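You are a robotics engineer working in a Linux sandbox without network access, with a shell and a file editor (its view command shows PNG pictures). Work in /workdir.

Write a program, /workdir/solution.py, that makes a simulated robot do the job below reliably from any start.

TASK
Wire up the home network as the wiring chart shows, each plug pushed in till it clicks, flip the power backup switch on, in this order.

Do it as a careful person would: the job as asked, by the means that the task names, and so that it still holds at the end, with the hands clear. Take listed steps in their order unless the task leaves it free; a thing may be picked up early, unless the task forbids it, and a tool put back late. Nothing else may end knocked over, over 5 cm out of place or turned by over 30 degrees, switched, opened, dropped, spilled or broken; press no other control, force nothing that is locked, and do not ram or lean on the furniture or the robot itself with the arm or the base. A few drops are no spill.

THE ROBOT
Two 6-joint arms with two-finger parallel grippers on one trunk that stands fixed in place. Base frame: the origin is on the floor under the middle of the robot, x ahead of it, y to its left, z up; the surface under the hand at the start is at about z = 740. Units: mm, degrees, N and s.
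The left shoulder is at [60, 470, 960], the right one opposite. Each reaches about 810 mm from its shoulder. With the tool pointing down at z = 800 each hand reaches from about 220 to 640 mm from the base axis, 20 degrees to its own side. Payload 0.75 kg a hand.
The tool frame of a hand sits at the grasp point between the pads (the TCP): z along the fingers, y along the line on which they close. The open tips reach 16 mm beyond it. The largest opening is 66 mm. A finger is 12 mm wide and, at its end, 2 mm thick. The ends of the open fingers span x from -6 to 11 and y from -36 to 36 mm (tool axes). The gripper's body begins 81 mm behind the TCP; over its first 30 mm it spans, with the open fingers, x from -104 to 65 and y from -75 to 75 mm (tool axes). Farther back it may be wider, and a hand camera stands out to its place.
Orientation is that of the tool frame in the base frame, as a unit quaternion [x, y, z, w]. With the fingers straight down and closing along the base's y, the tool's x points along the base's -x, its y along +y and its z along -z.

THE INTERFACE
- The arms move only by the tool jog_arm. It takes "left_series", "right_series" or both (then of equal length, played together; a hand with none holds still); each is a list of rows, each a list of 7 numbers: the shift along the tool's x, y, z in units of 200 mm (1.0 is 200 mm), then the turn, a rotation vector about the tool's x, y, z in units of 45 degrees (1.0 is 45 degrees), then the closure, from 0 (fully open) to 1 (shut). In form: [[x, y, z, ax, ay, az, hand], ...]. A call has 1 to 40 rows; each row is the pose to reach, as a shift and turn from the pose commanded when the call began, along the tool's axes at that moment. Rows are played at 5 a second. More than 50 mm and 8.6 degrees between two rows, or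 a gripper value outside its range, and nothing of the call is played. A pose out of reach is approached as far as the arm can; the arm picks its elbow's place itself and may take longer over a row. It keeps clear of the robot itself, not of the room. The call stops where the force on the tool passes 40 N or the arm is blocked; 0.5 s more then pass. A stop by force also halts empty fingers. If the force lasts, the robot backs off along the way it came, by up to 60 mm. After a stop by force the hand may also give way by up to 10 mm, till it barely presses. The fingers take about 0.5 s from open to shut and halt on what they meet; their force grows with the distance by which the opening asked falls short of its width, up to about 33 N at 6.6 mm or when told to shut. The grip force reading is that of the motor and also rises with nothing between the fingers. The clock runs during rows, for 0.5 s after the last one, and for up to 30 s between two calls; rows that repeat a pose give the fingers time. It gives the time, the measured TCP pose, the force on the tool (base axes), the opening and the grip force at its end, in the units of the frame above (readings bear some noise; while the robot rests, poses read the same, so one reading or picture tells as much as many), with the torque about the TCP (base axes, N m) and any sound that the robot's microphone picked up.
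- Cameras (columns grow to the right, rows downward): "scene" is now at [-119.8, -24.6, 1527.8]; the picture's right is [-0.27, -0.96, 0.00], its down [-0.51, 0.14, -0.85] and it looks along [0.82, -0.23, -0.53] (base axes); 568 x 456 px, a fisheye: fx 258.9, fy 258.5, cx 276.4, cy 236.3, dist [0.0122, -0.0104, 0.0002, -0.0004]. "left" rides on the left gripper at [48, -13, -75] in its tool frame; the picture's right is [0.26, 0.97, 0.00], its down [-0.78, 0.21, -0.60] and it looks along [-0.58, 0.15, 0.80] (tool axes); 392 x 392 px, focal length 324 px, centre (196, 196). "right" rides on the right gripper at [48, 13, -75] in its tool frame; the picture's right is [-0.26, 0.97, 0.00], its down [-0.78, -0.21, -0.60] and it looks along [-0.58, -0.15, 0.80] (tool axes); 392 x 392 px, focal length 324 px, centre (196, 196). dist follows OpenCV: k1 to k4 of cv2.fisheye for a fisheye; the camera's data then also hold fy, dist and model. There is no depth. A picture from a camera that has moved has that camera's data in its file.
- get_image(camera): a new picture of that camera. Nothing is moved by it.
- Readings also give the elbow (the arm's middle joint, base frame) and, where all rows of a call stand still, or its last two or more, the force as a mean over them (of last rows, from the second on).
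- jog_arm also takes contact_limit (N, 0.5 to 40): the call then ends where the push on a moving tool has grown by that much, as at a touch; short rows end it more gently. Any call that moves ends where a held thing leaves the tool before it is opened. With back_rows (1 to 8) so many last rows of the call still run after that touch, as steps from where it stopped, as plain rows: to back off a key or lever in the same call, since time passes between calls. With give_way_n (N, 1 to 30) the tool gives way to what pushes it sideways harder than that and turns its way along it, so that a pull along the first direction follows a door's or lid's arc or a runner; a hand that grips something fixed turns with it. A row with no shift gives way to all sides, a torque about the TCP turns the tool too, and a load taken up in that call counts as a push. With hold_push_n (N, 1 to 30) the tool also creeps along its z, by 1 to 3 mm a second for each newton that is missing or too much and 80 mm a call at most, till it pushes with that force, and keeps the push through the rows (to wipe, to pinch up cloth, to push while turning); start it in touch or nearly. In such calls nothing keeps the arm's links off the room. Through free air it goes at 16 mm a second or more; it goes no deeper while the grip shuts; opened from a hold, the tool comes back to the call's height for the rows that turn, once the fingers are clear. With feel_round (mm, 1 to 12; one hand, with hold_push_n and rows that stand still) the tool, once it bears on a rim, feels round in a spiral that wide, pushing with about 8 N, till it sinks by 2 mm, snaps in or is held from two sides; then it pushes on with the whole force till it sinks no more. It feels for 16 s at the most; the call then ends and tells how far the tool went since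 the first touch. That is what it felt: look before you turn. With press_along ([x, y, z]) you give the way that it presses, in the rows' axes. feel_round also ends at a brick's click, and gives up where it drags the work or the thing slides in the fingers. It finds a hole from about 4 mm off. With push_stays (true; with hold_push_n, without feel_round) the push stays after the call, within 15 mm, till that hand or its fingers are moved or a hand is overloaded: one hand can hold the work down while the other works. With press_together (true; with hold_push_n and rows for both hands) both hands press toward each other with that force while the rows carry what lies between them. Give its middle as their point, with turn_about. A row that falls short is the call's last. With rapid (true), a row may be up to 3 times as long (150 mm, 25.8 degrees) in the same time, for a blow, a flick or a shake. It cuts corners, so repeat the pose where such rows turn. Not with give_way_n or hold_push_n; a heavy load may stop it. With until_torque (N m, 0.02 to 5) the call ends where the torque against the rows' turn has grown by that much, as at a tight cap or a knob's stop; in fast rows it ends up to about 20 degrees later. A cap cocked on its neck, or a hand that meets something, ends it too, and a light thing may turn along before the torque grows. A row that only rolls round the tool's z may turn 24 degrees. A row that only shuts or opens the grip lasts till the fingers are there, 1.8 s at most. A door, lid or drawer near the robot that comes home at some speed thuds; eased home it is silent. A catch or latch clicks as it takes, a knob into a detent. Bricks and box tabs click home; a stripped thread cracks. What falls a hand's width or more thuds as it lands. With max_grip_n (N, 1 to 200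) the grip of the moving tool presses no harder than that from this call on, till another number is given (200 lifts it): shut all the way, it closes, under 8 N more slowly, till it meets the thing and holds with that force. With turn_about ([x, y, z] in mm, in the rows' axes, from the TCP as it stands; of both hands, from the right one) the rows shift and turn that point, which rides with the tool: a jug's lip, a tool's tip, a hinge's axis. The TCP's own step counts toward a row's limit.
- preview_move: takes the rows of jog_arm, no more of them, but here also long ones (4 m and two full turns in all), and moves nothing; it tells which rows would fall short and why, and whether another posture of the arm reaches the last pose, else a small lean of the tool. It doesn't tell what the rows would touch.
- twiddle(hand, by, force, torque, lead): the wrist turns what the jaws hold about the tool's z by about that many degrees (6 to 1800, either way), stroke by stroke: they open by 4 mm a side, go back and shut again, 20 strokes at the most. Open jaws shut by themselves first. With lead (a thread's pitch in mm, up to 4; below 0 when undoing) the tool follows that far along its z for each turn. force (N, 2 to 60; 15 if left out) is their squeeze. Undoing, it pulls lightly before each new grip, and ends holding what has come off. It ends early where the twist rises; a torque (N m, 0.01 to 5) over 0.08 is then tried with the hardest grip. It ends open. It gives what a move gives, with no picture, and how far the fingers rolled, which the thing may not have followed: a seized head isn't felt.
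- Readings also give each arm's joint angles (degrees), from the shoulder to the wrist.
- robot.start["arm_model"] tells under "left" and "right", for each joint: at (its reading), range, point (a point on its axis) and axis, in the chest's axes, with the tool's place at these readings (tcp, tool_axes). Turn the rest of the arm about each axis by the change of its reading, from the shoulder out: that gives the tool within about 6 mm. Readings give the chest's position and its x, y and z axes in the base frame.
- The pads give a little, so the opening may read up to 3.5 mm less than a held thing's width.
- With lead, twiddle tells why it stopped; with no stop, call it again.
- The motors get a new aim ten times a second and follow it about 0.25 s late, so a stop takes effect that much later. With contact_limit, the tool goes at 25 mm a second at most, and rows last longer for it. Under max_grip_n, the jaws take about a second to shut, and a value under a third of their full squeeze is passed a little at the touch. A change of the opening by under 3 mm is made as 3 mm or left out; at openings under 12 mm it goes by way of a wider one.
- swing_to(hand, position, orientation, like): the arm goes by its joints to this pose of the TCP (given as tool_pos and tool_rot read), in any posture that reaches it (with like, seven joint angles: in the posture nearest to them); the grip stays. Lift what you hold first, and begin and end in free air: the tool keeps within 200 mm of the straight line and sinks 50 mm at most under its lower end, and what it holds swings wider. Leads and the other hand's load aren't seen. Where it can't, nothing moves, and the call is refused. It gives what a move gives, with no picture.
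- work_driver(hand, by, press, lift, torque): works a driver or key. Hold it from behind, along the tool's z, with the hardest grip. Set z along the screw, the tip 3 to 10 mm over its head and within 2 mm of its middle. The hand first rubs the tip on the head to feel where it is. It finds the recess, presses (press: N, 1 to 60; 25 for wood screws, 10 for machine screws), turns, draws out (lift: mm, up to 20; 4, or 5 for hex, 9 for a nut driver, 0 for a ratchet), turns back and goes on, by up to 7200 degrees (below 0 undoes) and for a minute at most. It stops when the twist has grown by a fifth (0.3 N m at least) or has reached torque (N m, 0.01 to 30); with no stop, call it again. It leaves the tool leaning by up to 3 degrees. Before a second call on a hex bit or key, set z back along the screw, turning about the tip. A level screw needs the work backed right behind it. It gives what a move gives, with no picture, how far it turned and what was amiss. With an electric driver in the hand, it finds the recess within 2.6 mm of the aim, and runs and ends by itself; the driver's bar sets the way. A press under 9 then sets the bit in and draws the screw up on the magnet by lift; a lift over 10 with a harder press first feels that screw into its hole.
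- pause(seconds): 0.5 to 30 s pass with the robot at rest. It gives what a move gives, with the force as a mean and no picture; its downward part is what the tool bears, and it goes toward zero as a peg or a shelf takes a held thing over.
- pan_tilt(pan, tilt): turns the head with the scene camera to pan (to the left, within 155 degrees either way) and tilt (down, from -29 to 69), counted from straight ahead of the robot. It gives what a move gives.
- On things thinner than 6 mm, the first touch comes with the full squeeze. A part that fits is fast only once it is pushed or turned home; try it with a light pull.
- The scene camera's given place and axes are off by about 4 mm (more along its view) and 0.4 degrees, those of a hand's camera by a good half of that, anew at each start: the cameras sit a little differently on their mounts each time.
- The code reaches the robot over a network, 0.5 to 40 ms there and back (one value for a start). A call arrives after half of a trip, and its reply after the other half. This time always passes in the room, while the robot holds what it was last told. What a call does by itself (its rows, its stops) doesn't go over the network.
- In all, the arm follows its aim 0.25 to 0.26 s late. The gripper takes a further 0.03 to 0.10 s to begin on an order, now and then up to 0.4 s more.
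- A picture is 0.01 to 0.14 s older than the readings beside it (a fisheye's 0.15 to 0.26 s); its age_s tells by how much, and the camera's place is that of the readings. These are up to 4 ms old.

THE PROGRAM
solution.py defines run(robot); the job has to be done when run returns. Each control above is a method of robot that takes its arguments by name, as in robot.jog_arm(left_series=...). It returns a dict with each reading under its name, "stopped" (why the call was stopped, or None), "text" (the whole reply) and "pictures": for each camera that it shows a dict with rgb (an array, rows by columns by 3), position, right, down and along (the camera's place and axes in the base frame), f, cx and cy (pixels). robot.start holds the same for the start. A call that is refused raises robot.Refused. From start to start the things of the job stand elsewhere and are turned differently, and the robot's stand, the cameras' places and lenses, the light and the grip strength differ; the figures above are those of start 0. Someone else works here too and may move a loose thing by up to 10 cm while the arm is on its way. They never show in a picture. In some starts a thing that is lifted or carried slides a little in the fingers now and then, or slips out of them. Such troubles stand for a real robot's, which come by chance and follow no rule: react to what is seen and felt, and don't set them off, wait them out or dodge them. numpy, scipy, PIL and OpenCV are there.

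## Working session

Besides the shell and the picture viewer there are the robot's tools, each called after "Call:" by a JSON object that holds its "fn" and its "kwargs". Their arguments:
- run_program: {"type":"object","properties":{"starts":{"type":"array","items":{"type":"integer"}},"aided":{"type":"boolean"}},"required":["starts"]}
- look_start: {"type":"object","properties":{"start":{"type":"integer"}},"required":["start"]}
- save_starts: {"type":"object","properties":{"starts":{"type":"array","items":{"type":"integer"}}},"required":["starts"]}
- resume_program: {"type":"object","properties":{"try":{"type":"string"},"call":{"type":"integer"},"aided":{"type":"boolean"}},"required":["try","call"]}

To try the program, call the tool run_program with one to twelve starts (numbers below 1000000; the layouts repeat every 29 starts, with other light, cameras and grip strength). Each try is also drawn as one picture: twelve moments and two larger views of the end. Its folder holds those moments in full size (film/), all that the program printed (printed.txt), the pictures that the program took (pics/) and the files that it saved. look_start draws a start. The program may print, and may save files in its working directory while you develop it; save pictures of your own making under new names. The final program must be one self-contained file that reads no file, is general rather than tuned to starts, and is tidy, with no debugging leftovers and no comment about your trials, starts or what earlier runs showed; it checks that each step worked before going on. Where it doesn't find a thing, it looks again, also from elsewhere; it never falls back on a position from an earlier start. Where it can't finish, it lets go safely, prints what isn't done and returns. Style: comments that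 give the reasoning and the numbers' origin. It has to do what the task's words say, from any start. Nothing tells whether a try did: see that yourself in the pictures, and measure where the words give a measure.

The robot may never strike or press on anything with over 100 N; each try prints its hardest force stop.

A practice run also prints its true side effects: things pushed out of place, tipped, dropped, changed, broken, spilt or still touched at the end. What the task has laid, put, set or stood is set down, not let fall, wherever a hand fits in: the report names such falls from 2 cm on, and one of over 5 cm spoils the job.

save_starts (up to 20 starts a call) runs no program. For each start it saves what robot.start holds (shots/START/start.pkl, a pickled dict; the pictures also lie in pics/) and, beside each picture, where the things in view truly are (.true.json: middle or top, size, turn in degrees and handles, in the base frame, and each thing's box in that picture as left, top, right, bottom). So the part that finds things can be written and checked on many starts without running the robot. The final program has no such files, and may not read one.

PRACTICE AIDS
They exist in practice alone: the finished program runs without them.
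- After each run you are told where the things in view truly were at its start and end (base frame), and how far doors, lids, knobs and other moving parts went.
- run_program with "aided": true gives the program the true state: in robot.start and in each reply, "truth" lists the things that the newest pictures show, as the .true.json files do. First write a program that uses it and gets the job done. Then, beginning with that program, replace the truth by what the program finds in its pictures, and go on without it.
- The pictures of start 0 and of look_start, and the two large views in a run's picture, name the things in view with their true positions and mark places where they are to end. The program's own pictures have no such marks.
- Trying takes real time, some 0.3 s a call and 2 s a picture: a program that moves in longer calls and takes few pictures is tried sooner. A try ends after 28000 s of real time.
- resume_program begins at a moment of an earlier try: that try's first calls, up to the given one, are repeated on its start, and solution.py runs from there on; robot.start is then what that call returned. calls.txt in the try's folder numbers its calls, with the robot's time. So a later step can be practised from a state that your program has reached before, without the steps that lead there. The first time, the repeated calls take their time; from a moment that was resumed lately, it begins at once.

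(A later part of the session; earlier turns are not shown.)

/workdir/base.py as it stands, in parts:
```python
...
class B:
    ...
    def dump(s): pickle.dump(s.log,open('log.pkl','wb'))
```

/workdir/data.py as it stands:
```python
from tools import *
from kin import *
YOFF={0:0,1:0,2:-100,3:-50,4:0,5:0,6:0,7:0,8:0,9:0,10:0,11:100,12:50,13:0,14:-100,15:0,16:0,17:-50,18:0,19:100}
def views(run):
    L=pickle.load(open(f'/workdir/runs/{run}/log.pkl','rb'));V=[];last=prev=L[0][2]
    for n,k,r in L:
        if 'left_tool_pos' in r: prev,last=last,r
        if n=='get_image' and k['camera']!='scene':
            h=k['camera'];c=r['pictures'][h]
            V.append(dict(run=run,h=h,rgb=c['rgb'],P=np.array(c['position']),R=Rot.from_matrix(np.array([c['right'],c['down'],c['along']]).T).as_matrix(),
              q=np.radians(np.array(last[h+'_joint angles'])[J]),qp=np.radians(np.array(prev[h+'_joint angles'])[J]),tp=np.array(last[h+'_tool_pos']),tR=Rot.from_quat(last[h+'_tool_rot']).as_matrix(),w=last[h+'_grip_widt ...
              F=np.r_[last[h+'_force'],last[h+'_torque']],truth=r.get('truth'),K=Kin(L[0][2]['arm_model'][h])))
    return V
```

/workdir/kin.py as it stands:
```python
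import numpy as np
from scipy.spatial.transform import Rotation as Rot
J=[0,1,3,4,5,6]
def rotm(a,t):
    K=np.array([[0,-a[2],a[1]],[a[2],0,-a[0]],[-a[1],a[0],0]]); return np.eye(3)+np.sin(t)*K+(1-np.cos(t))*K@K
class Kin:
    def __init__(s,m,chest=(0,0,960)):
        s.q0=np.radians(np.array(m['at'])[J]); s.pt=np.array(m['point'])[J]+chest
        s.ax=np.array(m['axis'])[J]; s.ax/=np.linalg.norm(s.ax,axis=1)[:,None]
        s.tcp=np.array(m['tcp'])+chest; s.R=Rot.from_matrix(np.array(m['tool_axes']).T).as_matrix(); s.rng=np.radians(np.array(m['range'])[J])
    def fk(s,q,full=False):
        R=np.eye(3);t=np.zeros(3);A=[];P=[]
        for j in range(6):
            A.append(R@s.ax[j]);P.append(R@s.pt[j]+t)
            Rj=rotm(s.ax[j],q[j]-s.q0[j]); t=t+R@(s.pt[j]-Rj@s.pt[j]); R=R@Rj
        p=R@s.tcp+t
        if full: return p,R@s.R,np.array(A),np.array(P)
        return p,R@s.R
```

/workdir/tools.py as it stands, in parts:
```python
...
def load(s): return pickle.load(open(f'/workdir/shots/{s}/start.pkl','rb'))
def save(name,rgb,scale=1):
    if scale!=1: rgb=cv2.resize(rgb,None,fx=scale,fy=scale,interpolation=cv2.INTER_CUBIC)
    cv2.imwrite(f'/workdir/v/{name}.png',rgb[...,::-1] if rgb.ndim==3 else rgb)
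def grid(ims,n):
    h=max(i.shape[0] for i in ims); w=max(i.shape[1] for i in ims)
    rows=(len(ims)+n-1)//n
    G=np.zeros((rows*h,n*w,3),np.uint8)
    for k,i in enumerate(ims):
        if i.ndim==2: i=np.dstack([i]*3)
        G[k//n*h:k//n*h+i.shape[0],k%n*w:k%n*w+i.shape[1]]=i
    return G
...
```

View /workdir/v/a.png

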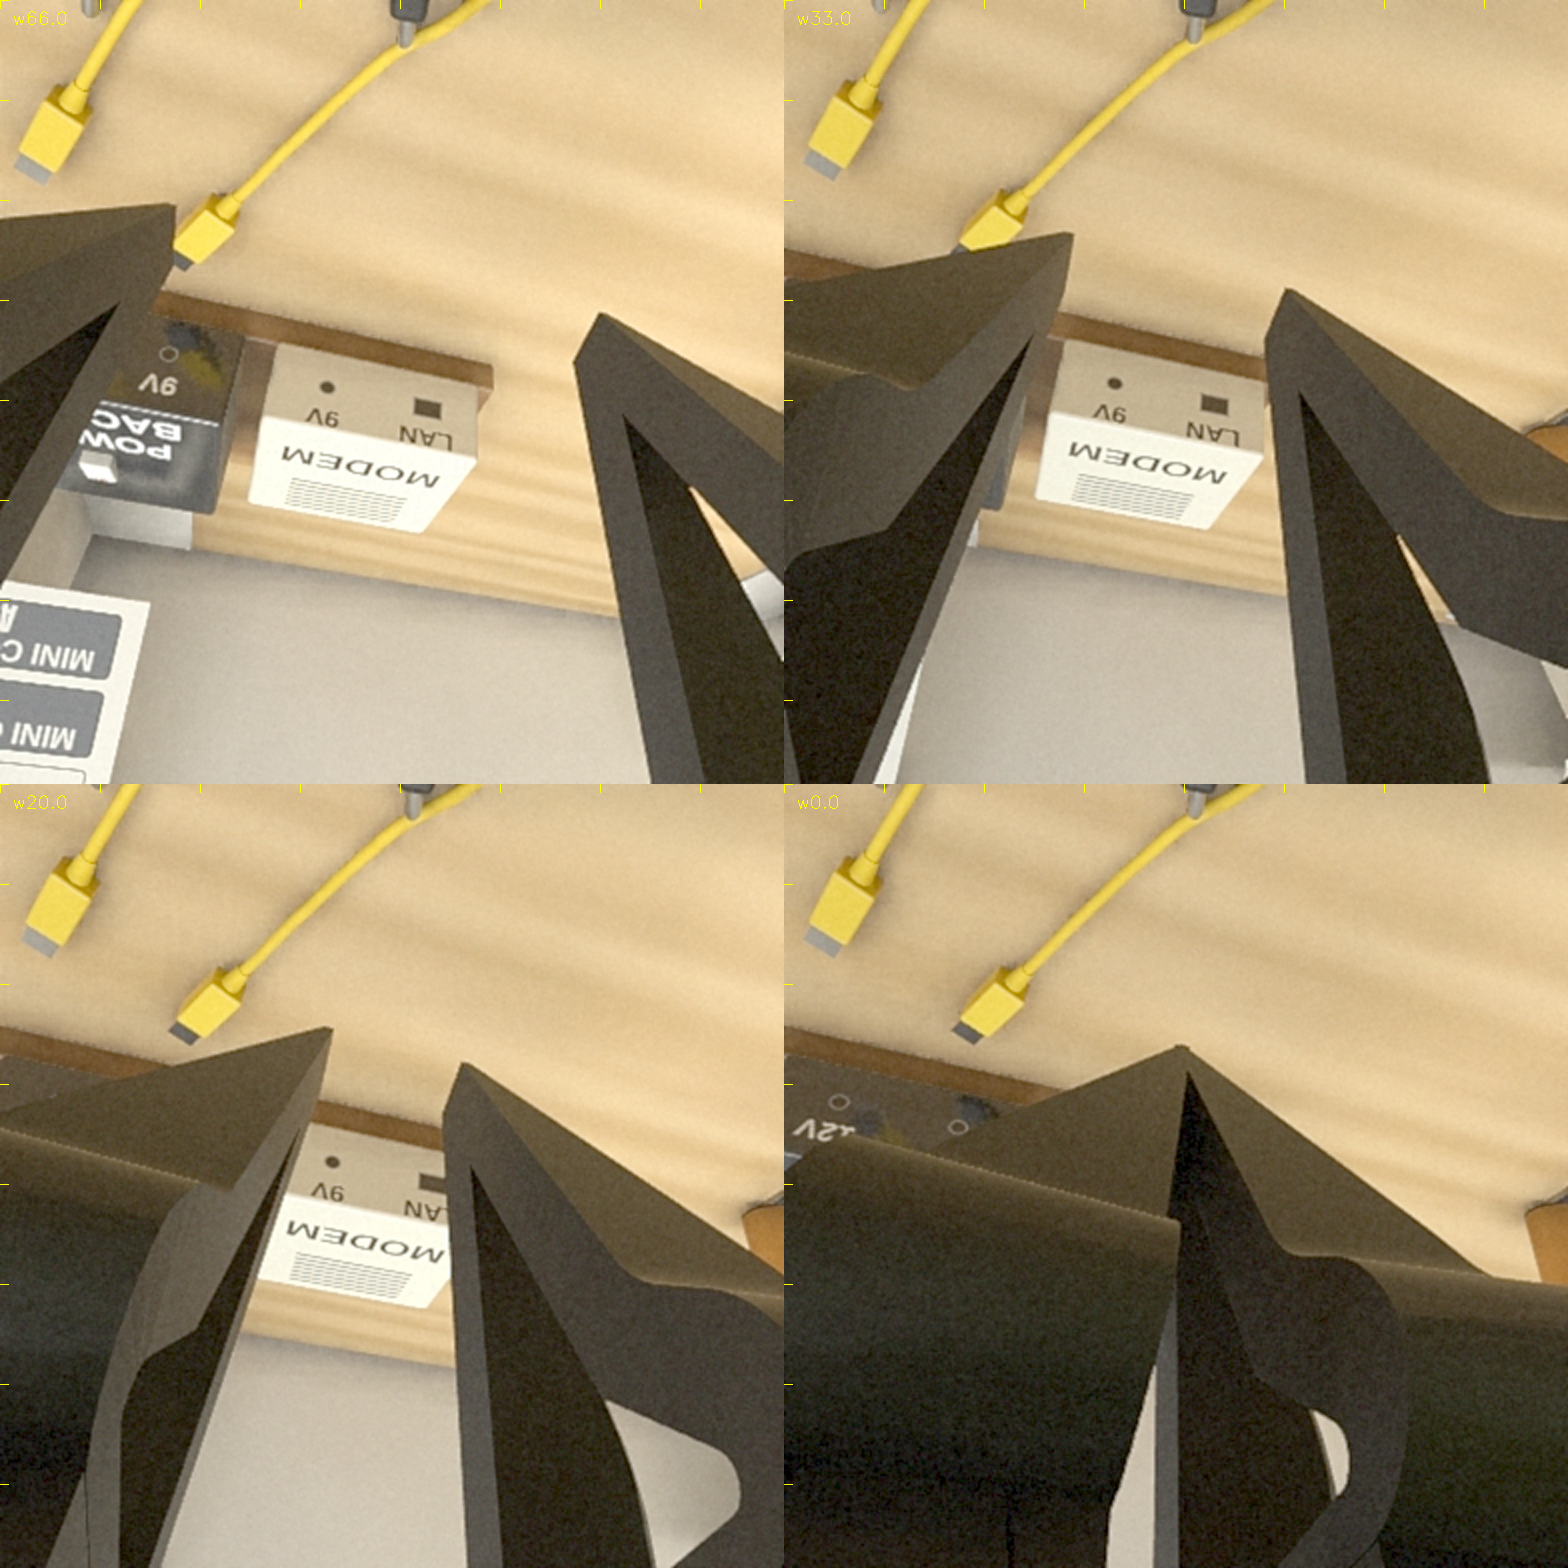

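```bash
cd /workdir; cat > fing.py <<'E'
from data import *
from scipy.optimize import least_squares
from scipy.ndimage import map_coordinates
np.set_printoptions(precision=2,suppress=True,linewidth=160)
def nominal(h):
    s=1 if h=='left' else -1
    R=Rot.from_matrix(np.array([[.255*s,.967,0],[-.7756,.204*s,-.5975],[-.5775,.153*s,.802]]).T).as_matrix()
    return np.array([48,-12.9*s,-74.8]),R
def proj(X,P,R):
    Q=(X-P)@R;return 324.2*Q[:,:2]/Q[:,2:]+195.5
if __name__=='__main__':
    P,R=nominal('left')
    def tri(obs):
        f=lambda x:np.ravel([proj(np.array([[x[0],s*(w/2+x[1]),x[2]]]),P,R)[0]-uv for s,w,uv in obs])
        r=least_squares(f,[0,0,10]);return r.x,r.fun
    print(tri([(-1,66,(87,102)),(-1,33,(144,116)),(-1,20,(166,122))]))
    print(tri([(1,66,(300,156)),(1,33,(251,144)),(1,20,(231,139))]))
    print(tri([(-1,66,(87,128)),(-1,33,(141,146))]))
    print(tri([(1,66,(287,181)),(1,33,(240,169)),(1,20,(221,164))]))
    for run in ['006_start1','006_start4','006_start7','006_start14','005_start0']:
        V=views(run)
        for h in('left','right'):
            U=[v for v in V if v['h']==h]
            c=np.array([v['tR'].T@(v['P']-v['tp']) for v in U]);r=np.array([Rot.from_matrix(v['tR'].T@v['R']@nominal(h)[1].T).as_rotvec(degrees=True) for v in U])
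            print(run,h,c.mean(0),c.std(0),r.mean(0),r.std(0))
    L=pickle.load(open('runs/005_start0/log.pkl','rb'));print({k:v for k,v in L[0][2]['pictures']['left'].items() if k!='rgb'})
E
python fing.py
```

```text
(array([ 7.3 ,  1.18, 15.29]), array([-0.13,  0.25,  0.19,  0.22, -0.06, -0.48]))
(array([ 6.89, -0.8 , 14.97]), array([ 0.03, -0.11, -0.01, -0.02, -0.02,  0.12]))
(array([-0.85,  0.44, 13.81]), array([-0.6 ,  2.6 ,  0.62, -2.67]))
(array([-2.21, -1.26, 14.22]), array([ 0.21, -1.  ,  0.01,  0.19, -0.22,  0.78]))
006_start1 left [ 47.92 -12.44 -74.69] [0.18 0.18 0.14] [0.01 0.03 0.01] [0.05 0.05 0.04]
006_start1 right [ 47.86  13.22 -75.77] [0.29 0.22 0.18] [-0.07  0.03  0.12] [0.05 0.04 0.05]
006_start4 left [ 47.86 -12.78 -74.71] [0.18 0.17 0.21] [ 0.06  0.01 -0.14] [0.06 0.05 0.05]
006_start4 right [ 47.71  11.95 -75.67] [0.29 0.14 0.18] [ 0.01  0.03 -0.03] [0.04 0.05 0.04]
006_start7 left [ 47.87 -12.77 -74.77] [0.18 0.19 0.15] [-0.04 -0.    0.02] [0.05 0.05 0.05]
006_start7 right [ 47.71  11.96 -75.56] [0.24 0.15 0.16] [-0.11 -0.01  0.14] [0.05 0.05 0.05]
006_start14 left [ 47.88 -12.48 -74.68] [0.16 0.21 0.17] [ 0.01  0.02 -0.06] [0.05 0.05 0.05]
006_start14 right [ 48.09  13.16 -75.92] [0.22 0.22 0.17] [-0.07  0.02  0.06] [0.05 0.06 0.04]
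005_start0 left [ 47.88 -12.61 -74.88] [0.17 0.26 0.14] [ 0.03  0.09 -0.12] [0.04 0.04 0.06]
005_start0 right [ 47.83  12.18 -75.73] [0.17 0.2  0.19] [-0.06  0.09  0.01] [0.05 0.04 0.04]
{'position': array([ 298.1,  223.8, 1160.3]), 'right': array([-0.26,  0.97,  0.01]), 'down': array([0.78, 0.2 , 0.59]), 'along': array([ 0.57,  0.16, -0.81]), 'f': 324.2, 'cx': 196.0, 'cy': 196.0, 'age_s': 0.04}
```

```bash
cd /workdir; cat > fing2.py <<'E'
from fing import *
# finger corners: x, dy (outward from pad), z
# A rear inner tip, B front inner tip, D rear outer tip; edge directions: inner front (C), outer rear (E)
def edges(m,w,s):
    D=np.array([m[0],m[1],m[2]]);A=np.array([m[0],m[3],m[2]]);B=np.array([m[4],m[5],m[6]])
    C=np.array([m[7],m[8],-30]);E=np.array([m[9],m[10],-5])
    f=lambda p:np.array([p[0],s*(w/2+p[1]),p[2]])
    return [(f(D),f(E)),(f(B),f(C)),(f(A),f(B))]
def samples(m,w):
    out=[]
    for s in(-1,1):
        for k,(a,b) in enumerate(edges(m,w,s)):
            t=np.linspace(.05,.95,14) if k<2 else np.array([.3,.5,.7])
            X=a+t[:,None]*(b-a);out.append(np.c_[X,np.tile((b-a)/np.linalg.norm(b-a),(len(t),1)),0*t+s*(1 if k else -1)])
    return np.vstack(out)
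def cam(h,x):
    P,R=nominal(h);return P+x[:3],Rot.from_rotvec(np.radians(x[3:6])).as_matrix()@R
def search(g,S,P,R,rad):
    u=proj(S[:,:3],P,R);d=proj(S[:,:3]+S[:,3:6]*.1,P,R)-u;d/=np.linalg.norm(d,axis=1)[:,None];n=np.c_[-d[:,1],d[:,0]]*S[:,6:7]
    t=np.arange(-rad-3,rad+3.1,.5);pts=u[:,None]+t[None,:,None]*n[:,None]
    pr=map_coordinates(g,[pts[...,1],pts[...,0]],order=1,mode='nearest')
    gr=pr[:,4:]-pr[:,:-4];sc=gr/(pr[:,:-4]+.1);i=np.clip(np.argmax(sc,1),3,gr.shape[1]-4);r=np.arange(len(i))
    wn=np.clip(gr[r[:,None],i[:,None]+np.arange(-3,4)],0,None)+1e-9;off=(wn*t[2:-2][i[:,None]+np.arange(-3,4)]).sum(1)/wn.sum(1)
    ok=(sc[r,i]>.5)&(u>3).all(1)&(u<388).all(1)
    return u+off[:,None]*n,n,ok
G=[]
for run in ['006_start1','006_start4','006_start7','006_start14']:
    V=views(run)
    for h in('left','right'):
        U=[v for v in V if v['h']==h];G.append((h,[(cv2.GaussianBlur(v['rgb'].mean(2)/255,(0,0),.6),v['w'],v['rgb']) for v in U[-8:-2]]))
m=np.array([7.1,1.5,15.1,0,-2,0,14.2,-14,0,16,14.]);X=np.zeros((8,6));X[4,:3]=[0,-1,0]
# first guess of the two long edges from hand-read pixels
P,R=nominal('left');P=P+[0,-1,0]
def onl(a,b,uv):
    p=proj(np.array([a,a+.2*(b-a)]),P,R);d=p[1]-p[0];return (d[0]*(uv[1]-p[0,1])-d[1]*(uv[0]-p[0,0]))/np.linalg.norm(d)
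obs=[(0,-1,66,(0,109)),(0,1,66,(391,209)),(0,-1,33,(0,140)),(0,1,33,(391,232)),(0,1,20,(391,240)),(1,-1,66,(0,293)),(1,1,66,(326,391)),(1,-1,33,(45,391)),(1,1,33,(261,391)),(1,-1,20,(78,391)),(1,1,20,(233,391))]
r=least_squares(lambda z:[onl(*edges(np.r_[m[:7],z],w,s)[k],uv) for k,s,w,uv in obs],m[7:]);m[7:]=r.x;print(m,r.fun)
for it,rad in enumerate((20,14,8,5,3,3)):
    O=[[search(g,samples(m,w),*cam(h,X[i]),rad) for g,w,_ in ims] for i,(h,ims) in enumerate(G)]
    def res(z,raw=False):
        mm=z[:11];XX=z[11:].reshape(8,6);o=[]
        for i,(h,ims) in enumerate(G):
            c=cam(h,XX[i])
            for (g,w,_),(u,n,ok) in zip(ims,O[i]): o.append(((proj(samples(mm,w)[:,:3],*c)-u)*n).sum(1)[ok])
        o=np.concatenate(o)
        if raw: return o
        sg=max(.4,rad/5);o=np.sign(o)*np.sqrt(np.log1p((o/sg)**2))
        return np.r_[o*.5,(XX/[2,2,2,.25,.25,.25]).ravel(),(mm-m0)/5]
    if it==0: m0=m.copy()
    r=least_squares(res,np.r_[m,X.ravel()],max_nfev=8);m=r.x[:11];X=r.x[11:].reshape(8,6);e=res(r.x,True)
    print(len(e),np.median(abs(e)),np.mean(abs(e)<1),m)
print(X)
ims=[]
for i,(h,I) in enumerate(G):
    for g,w,rgb in (I[0],I[5]):
        im=rgb.copy()
        for p in proj(samples(m,w)[:,:3],*cam(h,X[i])): cv2.circle(im,tuple(np.round(p).astype(int)),1,(255,0,0),-1)
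        ims.append(im)
save('a',grid(ims[:12],4))
pickle.dump((m,X),open('fing.pkl','wb'))
E
time python fing2.py
```

```text
[  7.1    1.5   15.1    0.    -2.     0.    14.2  -27.63   7.41   5.43  25.55] [ 3.87  0.5  -0.97  1.28 -0.3   9.68 -2.8   0.73  3.67 -0.82  7.37]
2603 0.6797296454257247 0.6500192086054553 [  9.02   0.48  14.57  -0.84  -2.32   0.58  18.73 -21.1    5.75  12.43  10.85]
2743 0.28714430349606224 0.7834487787094422 [  8.12   2.38  14.93  -0.56  -2.2    0.3   17.07 -21.55   6.07  11.7   12.29]
2681 0.20400425944615153 0.8254382693024991 [  7.92   2.46  15.38  -0.4   -2.01   0.07  16.81 -21.27   5.92  11.93  11.65]
2613 0.16598780093000615 0.8687332567929583 [  7.58   2.2   16.59  -0.04  -1.92  -0.1   16.45 -20.26   5.34  11.92  11.68]
2500 0.13312904708802797 0.9516 [  7.52   2.16  16.82   0.02  -2.03  -0.05  16.71 -19.09   4.7   11.94  11.68]
2458 0.13584747680485676 0.9727420667209113 [  7.51   2.14  16.83   0.03  -2.02  -0.07  16.59 -19.02   4.68  11.93  11.63]
[[ 0.28  0.55  2.23  0.01 -0.03 -0.17]
 [ 1.26  1.34  0.83  0.02  0.01  0.24]
 [-0.31 -1.31 -2.85 -0.07  0.05 -0.05]
 [-1.68 -1.46  2.05  0.07 -0.06  0.31]
 [ 0.82  0.68  1.38  0.01 -0.05 -0.38]
 [-4.76 -1.43  2.14  0.01 -0.14  0.11]
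 [ 1.29  0.   -3.49 -0.04  0.03 -0.08]
 [ 0.62  1.76 -1.61 -0.1   0.17  0.16]]
real	0m43.974s
user	0m46.185s
sys	0m0.339s
```

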